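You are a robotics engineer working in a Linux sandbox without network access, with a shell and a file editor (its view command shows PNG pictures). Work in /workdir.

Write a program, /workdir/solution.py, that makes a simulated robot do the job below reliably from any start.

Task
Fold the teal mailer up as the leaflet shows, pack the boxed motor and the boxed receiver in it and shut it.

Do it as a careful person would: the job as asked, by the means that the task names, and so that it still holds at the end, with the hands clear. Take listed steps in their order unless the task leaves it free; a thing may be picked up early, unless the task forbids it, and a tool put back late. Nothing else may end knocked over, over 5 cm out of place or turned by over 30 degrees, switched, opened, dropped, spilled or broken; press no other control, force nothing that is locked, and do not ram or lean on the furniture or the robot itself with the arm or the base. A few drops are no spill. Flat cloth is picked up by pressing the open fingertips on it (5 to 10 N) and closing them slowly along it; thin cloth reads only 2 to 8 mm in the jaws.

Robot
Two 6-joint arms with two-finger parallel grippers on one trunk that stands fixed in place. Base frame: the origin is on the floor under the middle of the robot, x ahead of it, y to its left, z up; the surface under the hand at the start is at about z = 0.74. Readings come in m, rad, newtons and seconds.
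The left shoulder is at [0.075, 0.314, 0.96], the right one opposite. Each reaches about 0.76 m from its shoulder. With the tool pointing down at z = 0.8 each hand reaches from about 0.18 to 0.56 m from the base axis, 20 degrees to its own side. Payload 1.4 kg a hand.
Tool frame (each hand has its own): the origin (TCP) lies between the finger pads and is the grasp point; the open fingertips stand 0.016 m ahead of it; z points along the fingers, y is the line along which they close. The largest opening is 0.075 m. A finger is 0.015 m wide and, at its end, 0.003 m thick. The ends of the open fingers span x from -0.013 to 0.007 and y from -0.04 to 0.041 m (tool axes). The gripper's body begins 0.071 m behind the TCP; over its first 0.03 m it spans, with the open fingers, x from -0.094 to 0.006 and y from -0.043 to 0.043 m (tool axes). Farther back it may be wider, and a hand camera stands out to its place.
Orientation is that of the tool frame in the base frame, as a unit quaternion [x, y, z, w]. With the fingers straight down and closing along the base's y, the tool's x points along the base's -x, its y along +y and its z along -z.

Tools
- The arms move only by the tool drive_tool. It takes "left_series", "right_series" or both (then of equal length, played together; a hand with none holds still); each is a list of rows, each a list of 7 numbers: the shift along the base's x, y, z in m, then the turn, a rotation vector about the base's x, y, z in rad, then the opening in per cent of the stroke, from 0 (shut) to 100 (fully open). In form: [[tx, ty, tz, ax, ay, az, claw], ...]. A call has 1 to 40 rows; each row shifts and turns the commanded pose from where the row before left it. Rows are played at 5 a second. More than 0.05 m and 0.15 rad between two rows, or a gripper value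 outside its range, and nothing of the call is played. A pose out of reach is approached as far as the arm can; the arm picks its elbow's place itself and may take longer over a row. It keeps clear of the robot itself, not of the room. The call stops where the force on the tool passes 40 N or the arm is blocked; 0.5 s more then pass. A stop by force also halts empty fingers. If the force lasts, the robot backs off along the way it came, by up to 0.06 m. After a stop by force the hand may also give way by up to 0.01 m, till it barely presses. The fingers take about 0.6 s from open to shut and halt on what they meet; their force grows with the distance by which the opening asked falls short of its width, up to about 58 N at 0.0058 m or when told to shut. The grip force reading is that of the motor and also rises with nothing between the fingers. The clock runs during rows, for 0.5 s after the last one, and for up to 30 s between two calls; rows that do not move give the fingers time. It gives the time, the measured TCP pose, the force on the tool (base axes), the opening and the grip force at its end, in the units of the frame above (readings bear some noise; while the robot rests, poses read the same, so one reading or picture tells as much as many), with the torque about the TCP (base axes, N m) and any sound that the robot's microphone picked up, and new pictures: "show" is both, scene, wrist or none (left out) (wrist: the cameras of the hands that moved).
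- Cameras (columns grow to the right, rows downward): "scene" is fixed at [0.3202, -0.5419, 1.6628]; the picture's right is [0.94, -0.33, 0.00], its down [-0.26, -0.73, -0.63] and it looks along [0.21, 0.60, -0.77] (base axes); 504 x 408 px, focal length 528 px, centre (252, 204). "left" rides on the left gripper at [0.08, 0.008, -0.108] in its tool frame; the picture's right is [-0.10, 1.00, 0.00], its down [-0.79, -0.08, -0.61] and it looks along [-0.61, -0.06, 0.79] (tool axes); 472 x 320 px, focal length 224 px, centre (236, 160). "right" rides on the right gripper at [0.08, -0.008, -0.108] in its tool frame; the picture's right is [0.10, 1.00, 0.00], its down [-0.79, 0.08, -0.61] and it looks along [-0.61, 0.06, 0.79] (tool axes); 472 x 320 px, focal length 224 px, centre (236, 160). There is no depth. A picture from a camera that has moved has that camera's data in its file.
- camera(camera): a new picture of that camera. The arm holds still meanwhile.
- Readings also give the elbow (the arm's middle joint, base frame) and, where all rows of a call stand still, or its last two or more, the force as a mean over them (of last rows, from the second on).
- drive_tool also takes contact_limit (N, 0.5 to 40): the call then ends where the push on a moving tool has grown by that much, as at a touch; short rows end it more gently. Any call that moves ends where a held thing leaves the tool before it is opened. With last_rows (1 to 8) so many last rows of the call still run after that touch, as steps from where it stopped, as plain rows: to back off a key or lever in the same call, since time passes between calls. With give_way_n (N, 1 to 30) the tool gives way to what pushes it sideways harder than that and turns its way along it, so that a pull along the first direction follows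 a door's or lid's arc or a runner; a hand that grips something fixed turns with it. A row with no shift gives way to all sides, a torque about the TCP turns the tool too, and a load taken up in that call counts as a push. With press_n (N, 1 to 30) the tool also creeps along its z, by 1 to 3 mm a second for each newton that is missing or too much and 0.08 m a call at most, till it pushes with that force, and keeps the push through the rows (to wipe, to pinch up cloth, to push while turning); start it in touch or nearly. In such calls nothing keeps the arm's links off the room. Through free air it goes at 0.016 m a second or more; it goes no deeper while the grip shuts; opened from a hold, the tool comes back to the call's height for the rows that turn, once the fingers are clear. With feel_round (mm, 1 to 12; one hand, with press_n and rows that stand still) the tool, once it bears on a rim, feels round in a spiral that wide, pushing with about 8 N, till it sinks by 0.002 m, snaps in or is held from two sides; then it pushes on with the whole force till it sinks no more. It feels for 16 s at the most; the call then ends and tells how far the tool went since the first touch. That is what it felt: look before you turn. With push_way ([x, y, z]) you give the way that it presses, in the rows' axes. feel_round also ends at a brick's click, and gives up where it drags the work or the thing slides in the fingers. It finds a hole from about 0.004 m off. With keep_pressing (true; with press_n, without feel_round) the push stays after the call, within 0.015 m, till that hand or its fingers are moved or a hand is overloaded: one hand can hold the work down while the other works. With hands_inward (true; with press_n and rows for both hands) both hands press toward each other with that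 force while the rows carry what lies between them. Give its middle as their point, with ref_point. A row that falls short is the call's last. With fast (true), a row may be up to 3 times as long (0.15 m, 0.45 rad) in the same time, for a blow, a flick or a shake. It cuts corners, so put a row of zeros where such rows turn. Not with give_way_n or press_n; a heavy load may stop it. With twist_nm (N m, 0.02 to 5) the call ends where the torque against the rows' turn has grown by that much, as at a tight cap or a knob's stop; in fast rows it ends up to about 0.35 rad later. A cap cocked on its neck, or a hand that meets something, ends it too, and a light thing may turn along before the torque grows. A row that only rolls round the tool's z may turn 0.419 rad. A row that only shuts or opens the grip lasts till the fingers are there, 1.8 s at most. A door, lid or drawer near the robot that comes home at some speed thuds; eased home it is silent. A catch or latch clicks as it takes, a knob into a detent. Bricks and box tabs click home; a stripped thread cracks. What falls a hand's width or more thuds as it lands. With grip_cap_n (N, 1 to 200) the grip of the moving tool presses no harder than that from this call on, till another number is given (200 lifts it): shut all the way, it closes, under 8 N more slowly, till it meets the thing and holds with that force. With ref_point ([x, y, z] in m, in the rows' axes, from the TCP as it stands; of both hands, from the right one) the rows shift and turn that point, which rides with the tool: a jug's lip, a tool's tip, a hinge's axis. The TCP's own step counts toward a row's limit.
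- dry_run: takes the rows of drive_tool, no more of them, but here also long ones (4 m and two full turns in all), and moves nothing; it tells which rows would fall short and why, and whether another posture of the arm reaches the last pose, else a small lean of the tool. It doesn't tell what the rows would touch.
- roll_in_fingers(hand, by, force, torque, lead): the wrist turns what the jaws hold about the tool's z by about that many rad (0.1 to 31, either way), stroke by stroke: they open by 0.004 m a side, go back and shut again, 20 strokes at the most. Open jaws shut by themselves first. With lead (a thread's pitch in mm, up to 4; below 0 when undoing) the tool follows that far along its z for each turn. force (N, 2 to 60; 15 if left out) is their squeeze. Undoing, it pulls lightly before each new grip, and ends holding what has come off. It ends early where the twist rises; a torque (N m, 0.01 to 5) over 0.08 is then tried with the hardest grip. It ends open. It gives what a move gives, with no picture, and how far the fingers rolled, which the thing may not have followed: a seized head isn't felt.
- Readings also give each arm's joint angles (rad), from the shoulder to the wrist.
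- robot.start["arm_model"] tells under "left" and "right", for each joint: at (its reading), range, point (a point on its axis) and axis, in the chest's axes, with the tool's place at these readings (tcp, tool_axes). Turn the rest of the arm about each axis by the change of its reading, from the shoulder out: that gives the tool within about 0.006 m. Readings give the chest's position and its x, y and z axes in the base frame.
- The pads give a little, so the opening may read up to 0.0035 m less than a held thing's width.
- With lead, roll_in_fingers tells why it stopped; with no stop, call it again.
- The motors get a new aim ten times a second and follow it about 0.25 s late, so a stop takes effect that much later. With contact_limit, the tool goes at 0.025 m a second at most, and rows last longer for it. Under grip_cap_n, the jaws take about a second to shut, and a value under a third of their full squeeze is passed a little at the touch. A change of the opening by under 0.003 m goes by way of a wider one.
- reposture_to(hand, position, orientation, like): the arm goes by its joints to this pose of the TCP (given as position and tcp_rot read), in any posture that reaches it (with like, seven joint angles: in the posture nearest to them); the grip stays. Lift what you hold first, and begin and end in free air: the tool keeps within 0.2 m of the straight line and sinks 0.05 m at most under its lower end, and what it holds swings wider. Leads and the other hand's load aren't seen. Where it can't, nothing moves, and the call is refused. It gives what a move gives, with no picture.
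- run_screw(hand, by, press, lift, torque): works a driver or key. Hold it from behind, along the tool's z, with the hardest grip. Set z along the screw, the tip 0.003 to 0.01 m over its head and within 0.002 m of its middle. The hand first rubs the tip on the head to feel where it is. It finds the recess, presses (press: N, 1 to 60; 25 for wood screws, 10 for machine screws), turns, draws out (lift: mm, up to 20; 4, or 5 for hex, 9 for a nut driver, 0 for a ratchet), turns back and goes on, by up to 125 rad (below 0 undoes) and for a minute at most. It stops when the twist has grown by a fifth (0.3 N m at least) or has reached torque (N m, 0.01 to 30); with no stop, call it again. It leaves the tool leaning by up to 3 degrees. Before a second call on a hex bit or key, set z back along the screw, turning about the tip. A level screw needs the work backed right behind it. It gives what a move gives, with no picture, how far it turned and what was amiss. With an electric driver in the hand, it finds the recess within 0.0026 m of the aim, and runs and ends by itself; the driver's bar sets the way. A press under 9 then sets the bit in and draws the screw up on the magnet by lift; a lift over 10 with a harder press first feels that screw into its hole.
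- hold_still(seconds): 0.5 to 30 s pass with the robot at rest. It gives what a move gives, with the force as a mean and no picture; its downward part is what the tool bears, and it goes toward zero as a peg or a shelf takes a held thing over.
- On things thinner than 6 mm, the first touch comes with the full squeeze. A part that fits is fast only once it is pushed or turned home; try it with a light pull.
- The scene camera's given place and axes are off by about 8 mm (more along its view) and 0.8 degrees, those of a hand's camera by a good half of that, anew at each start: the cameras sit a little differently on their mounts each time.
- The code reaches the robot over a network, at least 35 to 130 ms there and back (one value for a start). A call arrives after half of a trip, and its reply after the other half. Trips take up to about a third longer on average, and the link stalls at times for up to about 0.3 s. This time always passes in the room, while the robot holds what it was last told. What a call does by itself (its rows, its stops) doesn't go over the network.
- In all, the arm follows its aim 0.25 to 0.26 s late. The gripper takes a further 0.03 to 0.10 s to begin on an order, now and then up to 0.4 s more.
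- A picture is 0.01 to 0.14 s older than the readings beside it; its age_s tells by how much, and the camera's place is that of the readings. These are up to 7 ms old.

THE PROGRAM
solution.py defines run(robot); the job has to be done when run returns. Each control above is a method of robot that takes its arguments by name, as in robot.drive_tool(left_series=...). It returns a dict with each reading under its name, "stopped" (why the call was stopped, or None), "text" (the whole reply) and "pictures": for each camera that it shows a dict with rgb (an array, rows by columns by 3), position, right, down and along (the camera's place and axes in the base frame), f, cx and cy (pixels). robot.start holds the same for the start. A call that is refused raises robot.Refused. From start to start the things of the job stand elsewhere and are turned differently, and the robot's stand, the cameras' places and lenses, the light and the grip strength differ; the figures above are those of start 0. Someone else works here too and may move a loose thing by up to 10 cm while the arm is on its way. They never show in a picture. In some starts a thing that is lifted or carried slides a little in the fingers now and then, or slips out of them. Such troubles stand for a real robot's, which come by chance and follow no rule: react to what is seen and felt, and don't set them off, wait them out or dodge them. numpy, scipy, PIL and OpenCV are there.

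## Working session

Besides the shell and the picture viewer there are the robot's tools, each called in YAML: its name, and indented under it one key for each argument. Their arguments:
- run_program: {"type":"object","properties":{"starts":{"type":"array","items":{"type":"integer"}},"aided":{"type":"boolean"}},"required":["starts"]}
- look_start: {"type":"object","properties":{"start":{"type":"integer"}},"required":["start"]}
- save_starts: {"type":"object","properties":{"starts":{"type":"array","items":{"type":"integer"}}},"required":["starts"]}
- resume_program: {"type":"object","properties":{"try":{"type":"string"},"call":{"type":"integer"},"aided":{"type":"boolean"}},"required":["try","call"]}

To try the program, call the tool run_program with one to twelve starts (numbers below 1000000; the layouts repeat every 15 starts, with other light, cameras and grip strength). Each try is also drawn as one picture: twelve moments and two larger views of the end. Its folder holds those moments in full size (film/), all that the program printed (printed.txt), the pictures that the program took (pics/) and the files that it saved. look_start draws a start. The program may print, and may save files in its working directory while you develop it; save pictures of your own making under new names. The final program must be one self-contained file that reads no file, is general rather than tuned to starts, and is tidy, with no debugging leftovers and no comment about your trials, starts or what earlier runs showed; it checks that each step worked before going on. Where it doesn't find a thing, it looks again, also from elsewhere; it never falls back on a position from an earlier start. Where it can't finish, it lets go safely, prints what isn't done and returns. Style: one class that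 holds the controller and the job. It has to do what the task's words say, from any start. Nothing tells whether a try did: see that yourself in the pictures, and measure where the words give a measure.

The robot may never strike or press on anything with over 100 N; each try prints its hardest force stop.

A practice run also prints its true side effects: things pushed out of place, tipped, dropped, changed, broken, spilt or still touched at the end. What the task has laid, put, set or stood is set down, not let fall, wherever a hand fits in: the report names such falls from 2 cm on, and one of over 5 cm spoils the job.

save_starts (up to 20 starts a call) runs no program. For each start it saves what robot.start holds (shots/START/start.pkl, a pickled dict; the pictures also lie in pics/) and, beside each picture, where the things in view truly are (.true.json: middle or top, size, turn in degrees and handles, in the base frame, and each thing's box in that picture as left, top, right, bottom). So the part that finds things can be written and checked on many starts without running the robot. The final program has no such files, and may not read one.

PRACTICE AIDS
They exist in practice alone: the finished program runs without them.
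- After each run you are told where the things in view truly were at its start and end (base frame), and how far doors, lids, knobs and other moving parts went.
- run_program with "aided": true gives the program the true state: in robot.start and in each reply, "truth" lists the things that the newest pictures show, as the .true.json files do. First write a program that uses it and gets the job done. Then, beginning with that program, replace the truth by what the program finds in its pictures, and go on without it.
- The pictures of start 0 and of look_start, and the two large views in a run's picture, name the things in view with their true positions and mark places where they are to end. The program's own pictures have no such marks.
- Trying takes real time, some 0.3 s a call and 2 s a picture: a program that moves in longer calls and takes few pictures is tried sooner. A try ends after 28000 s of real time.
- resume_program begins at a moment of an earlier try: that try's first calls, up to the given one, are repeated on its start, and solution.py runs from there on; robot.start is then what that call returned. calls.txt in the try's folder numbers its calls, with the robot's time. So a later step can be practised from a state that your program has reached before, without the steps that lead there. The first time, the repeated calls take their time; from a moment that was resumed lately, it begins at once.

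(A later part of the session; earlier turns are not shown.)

View /workdir/pics/a.png

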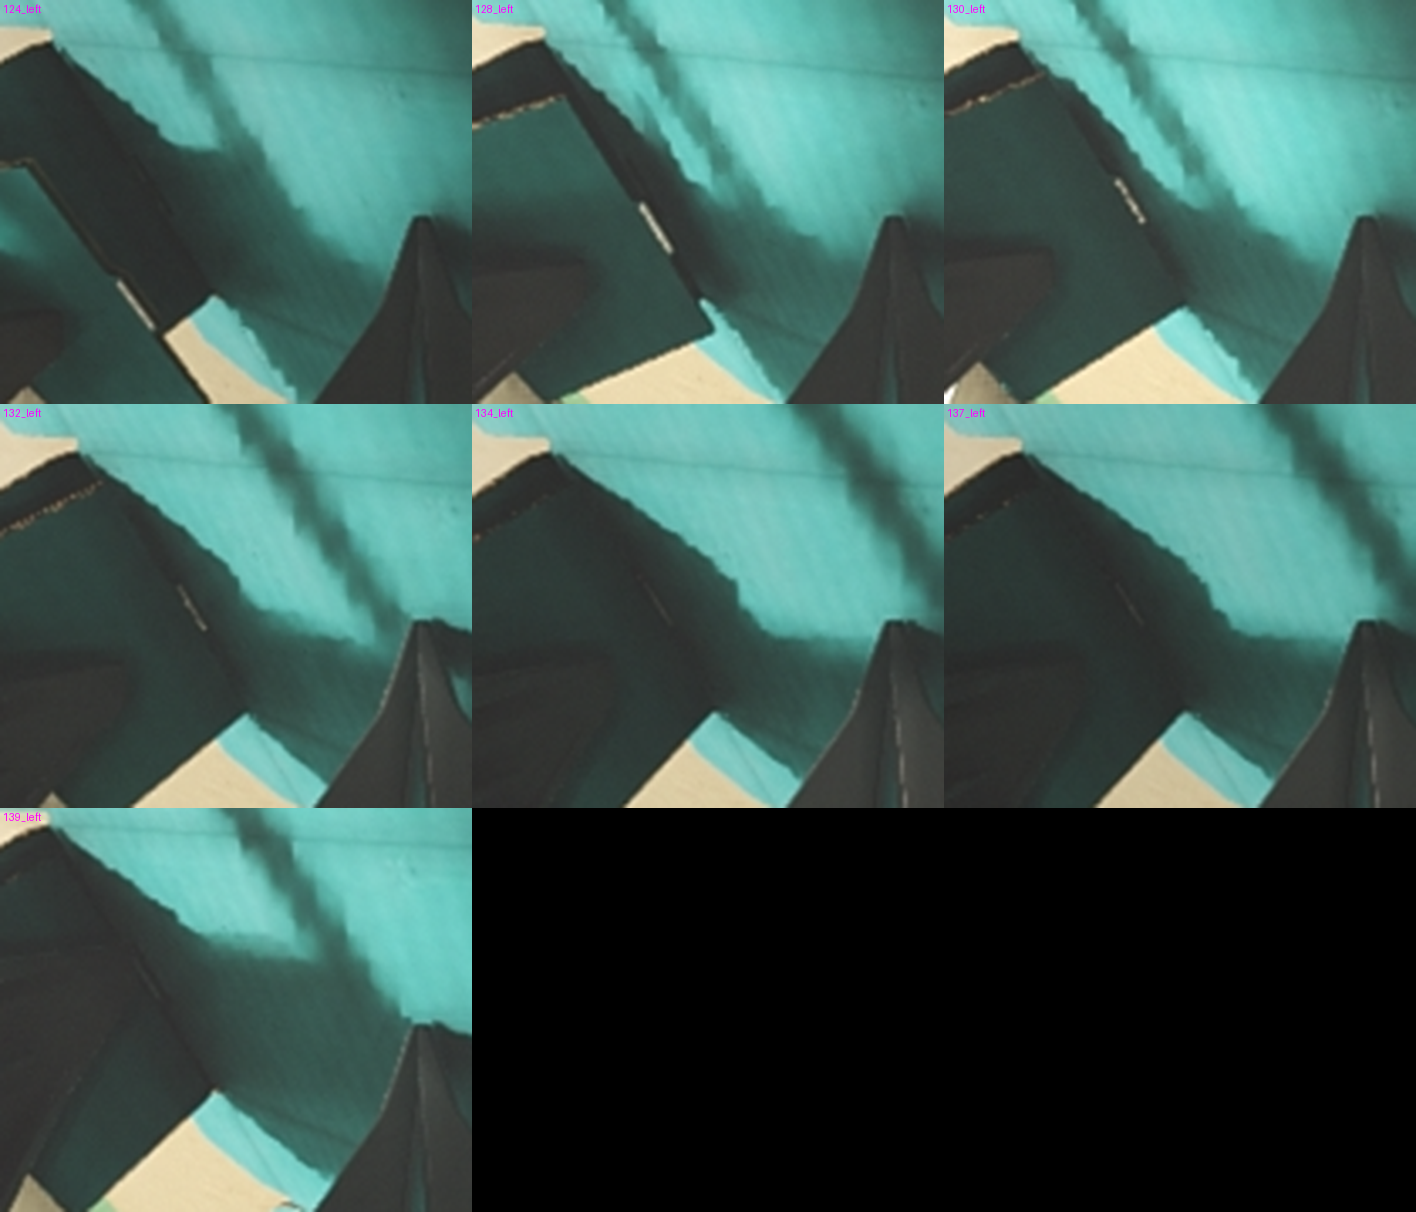

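```bash
cd /workdir; ls; ls src src/x dev
```

```text
dev
pics
runs
shots
solution.py
src
start0
dev:
a1.py
a2.py
a3.py
a4.py
a5.py
a6.py
a7.py
a8.py
arm.py
d1.py
d2.py
d3.py
d4.py
d5.py
d6.py
des.py
e1.py
e2.py
e3.py
e4.py
e5.py
e6.py
e7.py
ed.py
fits.pkl
kin.py
l.sh
lib0.py
lib1.py
mk.sh
mont.py
o1.py
o2.py
opt.py
poses.pkl
sim.py
t1.py
util.py
v.py

src:
0_head.py
1_arm.py
2_see.py
3_cal.py
4_lay.py
5_tools.py
9_tail.py
dev.py
ed.py
mk.py
x

src/x:
a.py
b.py
lib.py
```

```bash
cd /workdir/src; cat 0_head.py 1_arm.py
```

```text
"""Fold a roll-end mailer, pack two boxed parts in it and shut it.

Lengths are in mm and forces in N. The mailer's frame has its origin under the middle of its
floor, x to the right-hand wall, y to the lid and z up. Moves are written for the right hand
(side +1) and mirrored for the left one (side -1). A tool pose is that of the fingertips.
"""
from functools import partial
from types import SimpleNamespace

import cv2
import numpy as np
from scipy.ndimage import map_coordinates
from scipy.spatial.transform import Rotation

RIGHT, LEFT = 1, -1
HANDS = {RIGHT: 'right', LEFT: 'left'}
TABLE = 740.0
CARD = 3.0
TIP_AHEAD = 16.0
STROKE = 75.0
X, Y, Z = np.eye(3)
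TCP = np.eye(4) - TIP_AHEAD * np.outer(np.eye(4)[2], np.eye(4)[3])
ROW_UNITS = np.array([1e3, 1e3, 1e3, 1, 1, 1])  # the robot takes rows to four decimals of m and rad

JOINTS = [0, 1, 3, 4, 5, 6]
STIFFNESS = np.array([80, 80, 80, 10, 10, 10]) * 1e3
FRICTION = np.array([4.5, 12, 9.5, 8, 7.5, 7]) * 1e-3
# Spread of the arm's errors: joint zeros, joint gains, sag, place of the base, camera mount.
ERROR_SPREAD = np.r_[[.05] * 6, [.015] * 6, .003, .003, .015, .015, [4] * 3, [.005] * 3,
                     [5] * 3, [.01] * 3]
LINK_WEIGHTS = np.triu(np.tile([1.5, 1, .5, 1.2], (4, 1))) * 9.81e-3
USUAL_POSTURE = np.array([.4, .8, 1.3, .8, 1.57, 0])
# One finger's cross-sections: distance behind the tip, least x, thickness.
FINGER = np.array([(0, -7, 2.5), (21, -26, 8), (33, -40, 13), (45, -60, 22), (54, -82, 28),
                   (63, -100, 28), (72, -100, 28)])
FINGER_EDGES = np.array([(x, sign * np.interp(behind, FINGER[:, 0], FINGER[:, 2]), -behind)
                         for behind in range(55) for sign in (1, -1)
                         for x in np.linspace(np.interp(behind, FINGER[:, 0], FINGER[:, 1]), 6, 5)])
TIP_CORNER = np.array([5.5, 1.3, 0])

# The flat blank. Each panel: parent, direction away from its crease, place of the crease, outline.
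BLANK = {
    'floor': (None, None, 0, [(-83.2, -44.5), (83.2, -44.5), (83.2, 44.5), (-83.2, 44.5)]),
    'front': ('floor', -Y, 44.5, [(80, -44.5), (-80, -44.5), (-80, -100.1), (-10.7, -100.1),
                                  (-7.6, -92.4), (0, -89.3), (7.6, -92.4), (10.7, -100.1),
                                  (80, -100.1)]),
    'back': ('floor', Y, 44.5, [(-80, 44.5), (80, 44.5), (80, 101.3), (-80, 101.3)]),
    'lid': ('back', Y, 101.3, [(-72, 101.3), (72, 101.3), (72, 187.1), (-72, 187.1)]),
    'tuck': ('lid', Y, 187.1, [(-66.4, 187.1), (66.4, 187.1), (66.4, 220), (61.8, 229.2),
                               (52, 237.5), (-52, 237.5), (-61.8, 229.2), (-66.4, 220)]),
}
for _s in HANDS:
    for _name, _parent, _crease, _outline in [
        ('front ear', 'front', 80, [(80, -98.3), (95, -97.1), (119, -82.6), (119, -52),
                                    (115, -47.5), (80, -47.5)]),
        ('back ear', 'back', 80, [(80, 47.5), (115, 47.5), (119, 52), (119, 82.6), (95, 97.1),
                                  (80, 98.3)]),
        ('wing', 'lid', 72, [(72, 105), (78, 105.5), (88, 109.2), (98, 115.2), (109.2, 127),
                             (118.8, 141), (118.8, 164), (72, 179.3)]),
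        ('outer', 'floor', 83.2, [(83.2, -45.6), (140.2, -45.6), (140.2, 45.6), (83.2, 45.6)]),
        ('top', ('outer', _s), 140.2, [(140.2, -41.6), (147.1, -41.3), (147.1, 41.3),
                                       (140.2, 41.6)]),
        ('inner', ('top', _s), 147.1, [(147.1, -41.3), (200, -38.7), (200, 38.7), (147.1, 41.3)]),
    ]:
        BLANK[_name, _s] = (_parent, _s * X, _crease, [(_s * x, y) for x, y in _outline[::_s]])
PANELS = list(BLANK)
CREASE_MOMENT = 1.4  # N mm for each mm of a crease, once it yields
BLANK_MIDDLE = np.array([0, 45., 0])

# Places over the blank's middle, and attitudes, from which the hand cameras are calibrated.
FIRST_VIEWS = [((120, -90, 130), (20, 40, 25)), ((110, -60, 80), (15, 50, 0)), ((150, -50, 70), (45, 80, 5)),
               ((120, -120, 80), (35, 15, 55)), ((130, -40, 60), (25, 45, 30))]
CLOSE_VIEWS = [((100, -90, 90), (10, 40, 20)), ((170, -50, 45), (45, 90, 0)), ((120, -130, 50), (40, 5, 75)),
               ((90, 0, 60), (55, 85, 5)), ((90, -70, 45), (25, 20, -20)), ((110, -30, 130), (35, 50, 30)),
               ((200, -60, 60), (15, 60, 10))]


class Failed(Exception):
    """A step did not work."""


def frame(rotation=np.eye(3), place=(0, 0, 0)):
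    result = np.eye(4)
    result[:3, :3], result[:3, 3] = rotation, place
    return result


def spin(vector):
    """Rotation matrix of a rotation vector."""
    return cv2.Rodrigues(np.asarray(vector, float))[0]


def turn(axis, degrees):
    return spin(np.asarray(axis) * np.radians(degrees))


def turn_between(start, end):
    """Rotation vector that takes one frame's axes to another's."""
    r = end[:3, :3] @ start[:3, :3].T
    half = np.array([r[2, 1] - r[1, 2], r[0, 2] - r[2, 0], r[1, 0] - r[0, 1]]) / 2
    sine = np.sqrt(half @ half) + 1e-12
    return half * np.arctan2(sine, (r.trace() - 1) / 2) / sine


def cross(a, b):
    return a[..., [1, 2, 0]] * b[..., [2, 0, 1]] - a[..., [2, 0, 1]] * b[..., [1, 2, 0]]


def hinge(axis, point, radians):
    rotation = spin(axis * radians)
    return frame(rotation, point - rotation @ point)


def carry(pose, points):
    return np.asarray(points, float) @ pose[:3, :3].T + pose[:3, 3]


def nudge(pose, twist):
    """A pose shifted by twist[:3] and turned about its own origin by twist[3:]."""
    return frame(spin(twist[3:]) @ pose[:3, :3], pose[:3, 3] + twist[:3])


def twist_between(start, end):
    return np.concatenate([end[:3, 3] - start[:3, 3], turn_between(start, end)])


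def attitude(tilt, heading, yaw, skew=0):
    """Axes of the right tool: its camera yawed from the front to the right, its tip tilted
    towards a heading (0 to the lid, 90 to the left), and a last turn about the closing line."""
    return (turn(turn(Z, heading) @ X, tilt) @ turn(Z, yaw + 90) @ np.diag([-1., 1, -1])
            @ turn(Y, skew))


def wrap(degrees, period=360):
    return (degrees + period / 2) % period - period / 2


class MailerJob:
    """The controller of both arms, the cameras' model of the mailer, and the job's steps."""

    def __init__(self, robot):
        self.robot = robot
        self.reading = robot.start
        self.arms = {side: self.new_arm(side) for side in HANDS}
        self.scene_error = np.zeros(6)
        self.state = np.zeros(2 + len(PANELS))
        self.spread = np.diag(np.r_[400, 400, .01, [1e-6] * (len(PANELS) - 1)])
        self.sightings, self.blank_places, self.fingertips = [], [], {}
        self.build_blank()

    # ---- The arms' geometry ----

    def new_arm(self, side):
        model = self.reading['arm_model'][HANDS[side]]
        chest = np.array(self.reading['chest position']) * 1e3
        axes = np.array(model['axis'])[JOINTS]
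        tool = frame(Rotation.from_matrix(np.array(model['tool_axes']).T).as_matrix(),
                     np.array(model['tcp']) * 1e3 + chest) @ frame(place=TIP_AHEAD * Z)
        arm = SimpleNamespace(
            side=side, name=HANDS[side], zero=np.array(model['at'])[JOINTS], tool=tool,
            limits=np.array(model['range'])[JOINTS], axes=axes / np.linalg.norm(axes, axis=1)[:, None],
            points=np.array(model['point'])[JOINTS] * 1e3 + chest, errors=np.zeros(len(ERROR_SPREAD)),
            local=np.zeros(6), way=np.zeros(6), force=np.zeros(3))
        arm.screws = np.array([(hinge(axis, point, np.pi / 2) - hinge(axis, point, -np.pi / 2)) / 2
                               for axis, point in zip(arm.axes, arm.points)])
        arm.opening = min(STROKE, self.reading[arm.name + '_gripper_width'] * 1e3)
        self.read_arm(arm)
        arm.aim, arm.wanted = arm.read, arm.joints
        arm.goal = self.true_pose(arm, arm.joints)
        arm.mount = np.linalg.inv(arm.read) @ self.given_camera(self.reading['pictures'][arm.name])
        return arm

    def read_arm(self, arm):
        reading = self.reading
        arm.read = frame(Rotation.from_quat(reading[arm.name + '_tcp_rot']).as_matrix(),
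                         np.array(reading[arm.name + '_position']) * 1e3) @ frame(place=TIP_AHEAD * Z)
        arm.joints = self.solve(arm, arm.read, np.array(reading[arm.name + '_joint angles'])[JOINTS])[0]
        arm.width = reading[arm.name + '_gripper_width'] * 1e3

    @staticmethod
    def chain(arm, joints):
        """The ideal arm's tip pose, with a point on each joint's axis and those axes."""
        angles = (joints - arm.zero)[:, None, None]
        links = np.eye(4) + np.sin(angles) * arm.screws + (1 - np.cos(angles)) * (arm.screws @ arm.screws)
        for index in range(1, 6):
            links[index] = links[index - 1] @ links[index]
        points = (links[:, :3, :3] @ arm.points[..., None])[..., 0] + links[:, :3, 3]
        return links[5] @ arm.tool, points, (links[:, :3, :3] @ arm.axes[..., None])[..., 0]

    def levers(self, arm, joints):
        """How the tip moves with each joint."""
        pose, points, axes = self.chain(arm, joints)
        return cross(axes, pose[:3, 3] - points)

    def solve(self, arm, target, joints):
        """The ideal arm's joint angles for a tip pose, and how far they fall short of it."""
        scale = np.r_[1, 1, 1, 200, 200, 200]
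        for _ in range(50):
            pose, points, axes = self.chain(arm, joints)
            miss = twist_between(pose, target) * scale
            if np.linalg.norm(miss) < .01:
                break
            slope = np.hstack([cross(axes, pose[:3, 3] - points), 200 * axes]).T
            step = np.linalg.solve(slope.T @ slope + 10 * np.eye(6), slope.T @ miss)
            joints = joints + step * min(1, .4 / np.abs(step).max())
        return joints, np.linalg.norm(miss)

    def joint_errors(self, arm, joints, errors):
        """By how much the joints truly stand off their readings."""
        pose, points, axes = self.chain(arm, joints)
        middles = np.vstack([(points[1:4] + points[2:5]) / 2, carry(pose, (-35, 0, -130))])
        levers = np.einsum('jk,jki->ji', LINK_WEIGHTS, middles - points[1:5, None])
        result = errors[:6] + errors[6:12] * (joints - USUAL_POSTURE)
        result[1:5] += errors[12:16] * cross(levers, axes[1:5])[:, 2]
        return result

    @staticmethod
    def base_error(errors):
        middle = frame(place=(400, 0, TABLE))
        return nudge(middle, errors[16:22]) @ np.linalg.inv(middle)

    def true_pose(self, arm, joints, errors=None):
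        errors = arm.errors if errors is None else errors
        pose = self.chain(arm, joints + self.joint_errors(arm, joints, errors))[0]
        return nudge(self.base_error(errors) @ pose, arm.local)

    def joints_for(self, arm, pose, near):
        """The readings at which the tip truly has this pose."""
        ideal = np.linalg.inv(self.base_error(arm.errors)) @ nudge(pose, -arm.local)
        true, miss = self.solve(arm, ideal, near)
        joints = true - self.joint_errors(arm, true, arm.errors)
        joints = true - self.joint_errors(arm, joints, arm.errors)
        if miss > .5 or (joints < arm.limits[:, 0] + .03).any() or (joints > arm.limits[:, 1] - .03).any():
            self.log('UNREACH', arm.name, carry(np.linalg.inv(self.mailer()), pose[:3, 3]), joints, miss)  #D
            raise Failed(f'the {arm.name} hand cannot reach its place')
        return joints

    def tip(self, side):
        """Where the fingertips are, in the mailer's frame as the right hand would have it."""
        arm = self.arms[side]
        place = self.true_pose(arm, arm.joints)[:3, 3]
        return carry(np.linalg.inv(self.mailer()), place) * (side, 1, 1)

    # ---- Motion ----

    def at(self, side, place, axes, opening=0, push=(0, 0, 0), origin=None):
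        """A waypoint from its right-handed description in the mailer's (or another) frame."""
        origin = self.mailer() if origin is None else origin
        mirror = np.diag([side, 1., 1])
        pose = origin @ frame(mirror @ axes @ np.diag([1., side, 1]), mirror @ place)
        return SimpleNamespace(pose=pose, opening=opening, push=origin[:3, :3] @ mirror @ push)

    def plan(self, arm, waypoints, pace):
        """Rows through the waypoints that allow for the joints' friction and for the push."""
        steps, last = [], SimpleNamespace(pose=arm.goal, opening=arm.opening, push=arm.force)
        for point in waypoints:
            twist = twist_between(last.pose, point.pose)
            length = max(np.linalg.norm(twist[:3]) / pace, np.linalg.norm(twist[3:]) / min(.12, pace / 150),
                         np.linalg.norm(point.push - last.push) / 3, 1)
            shares = np.linspace(0, 1, int(np.ceil(length - .01)) + 1)[1:]
            if point is waypoints[-1] and np.linalg.norm(twist[:3]) / len(shares) > 8:
                shares = np.r_[shares[:-1], 1 - np.array([.4, .12, 0]) / len(shares)]
            steps += [(nudge(last.pose, twist * share), point.opening,
                       last.push + (point.push - last.push) * share) for share in shares]
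            last = point
        after = SimpleNamespace(**vars(arm))
        rows = []
        for pose, opening, push in steps:
            if pose[2, 3] < TABLE - 12:
                raise Failed('a move would go through the table')
            joints = self.joints_for(arm, pose, after.wanted)
            after.way = np.clip(after.way + (joints - after.wanted) / .002, -1, 1)
            lead = FRICTION * after.way + self.levers(arm, joints) @ push / STIFFNESS
            aim = self.chain(arm, joints + lead)[0]
            after.rows = getattr(after, 'rows', [])[:len(rows)] + [(joints, joints + lead, opening)]  #D
            tcp = after.aim @ TCP
            twist = twist_between(tcp, aim @ TCP)
            parts = int(max(np.linalg.norm(twist[:3]) / 49, np.linalg.norm(twist[3:]) / .148)) + 1
            row = np.round(twist / ROW_UNITS / parts, 4)
            rows += [[*row, opening / STROKE * 100]] * parts
            after.aim = nudge(tcp, row * ROW_UNITS * parts) @ np.linalg.inv(TCP)
            after.wanted, after.goal, after.opening, after.force = joints, pose, opening, push
        return rows, after

    def move(self, paths, pace=35, **options):
        """Take one or both hands through waypoints at `pace` mm a row."""
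        plans = {side: self.plan(self.arms[side], path, pace) for side, path in paths.items()}
        count = max(len(rows) for rows, _ in plans.values())
        series = {}
        for side, (rows, after) in plans.items():
            rows += [[0] * 6 + rows[-1][6:]] * (count - len(rows))
            series[after.name + '_series'] = np.array(rows, float).tolist()
            vars(self.arms[side]).update(vars(after))
        for first in range(0, count, 40):
            self.reading = self.robot.drive_tool(
                **{name: rows[first:first + 40] for name, rows in series.items()}, **options)
            self.calls += 1  #D
            for arm in self.arms.values():
                self.read_arm(arm)
            self.trace(paths)  #D
            if 'left the tool' in (self.reading['stopped'] or ''):  #D
                for side in paths: self.start_afresh(self.arms[side])  #D
                return self.move({s: p[-1:] for s, p in paths.items()}, pace, **options)  #D
            if self.reading['stopped'] or 'approached as far' in self.reading['text']:
                for side in paths:
                    self.start_afresh(self.arms[side])
                raise Failed('an arm was stopped on its way')

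    def start_afresh(self, arm):
        """After a stop the robot aims at where the hand is."""
        arm.aim, arm.wanted, arm.goal = arm.read, arm.joints, self.true_pose(arm, arm.joints)
        arm.way, arm.force = np.zeros(6), np.zeros(3)

    def felt(self, side):
        """The force that the tip exerts, from how far the joints trail their aims (base axes)."""
        arm = self.arms[side]
        trail = self.solve(arm, arm.aim, arm.joints)[0] - arm.joints - FRICTION * arm.way
        return np.linalg.lstsq(self.levers(arm, arm.joints) / (STIFFNESS * FRICTION)[:, None],
                               trail / FRICTION, rcond=None)[0]

    def here(self, side, shift=(0, 0, 0), opening=None):
        """The hand's present goal as a waypoint, shifted along the base's axes."""
        arm = self.arms[side]
        return SimpleNamespace(pose=frame(place=shift) @ arm.goal, push=np.zeros(3),
                               opening=arm.opening if opening is None else opening)
```

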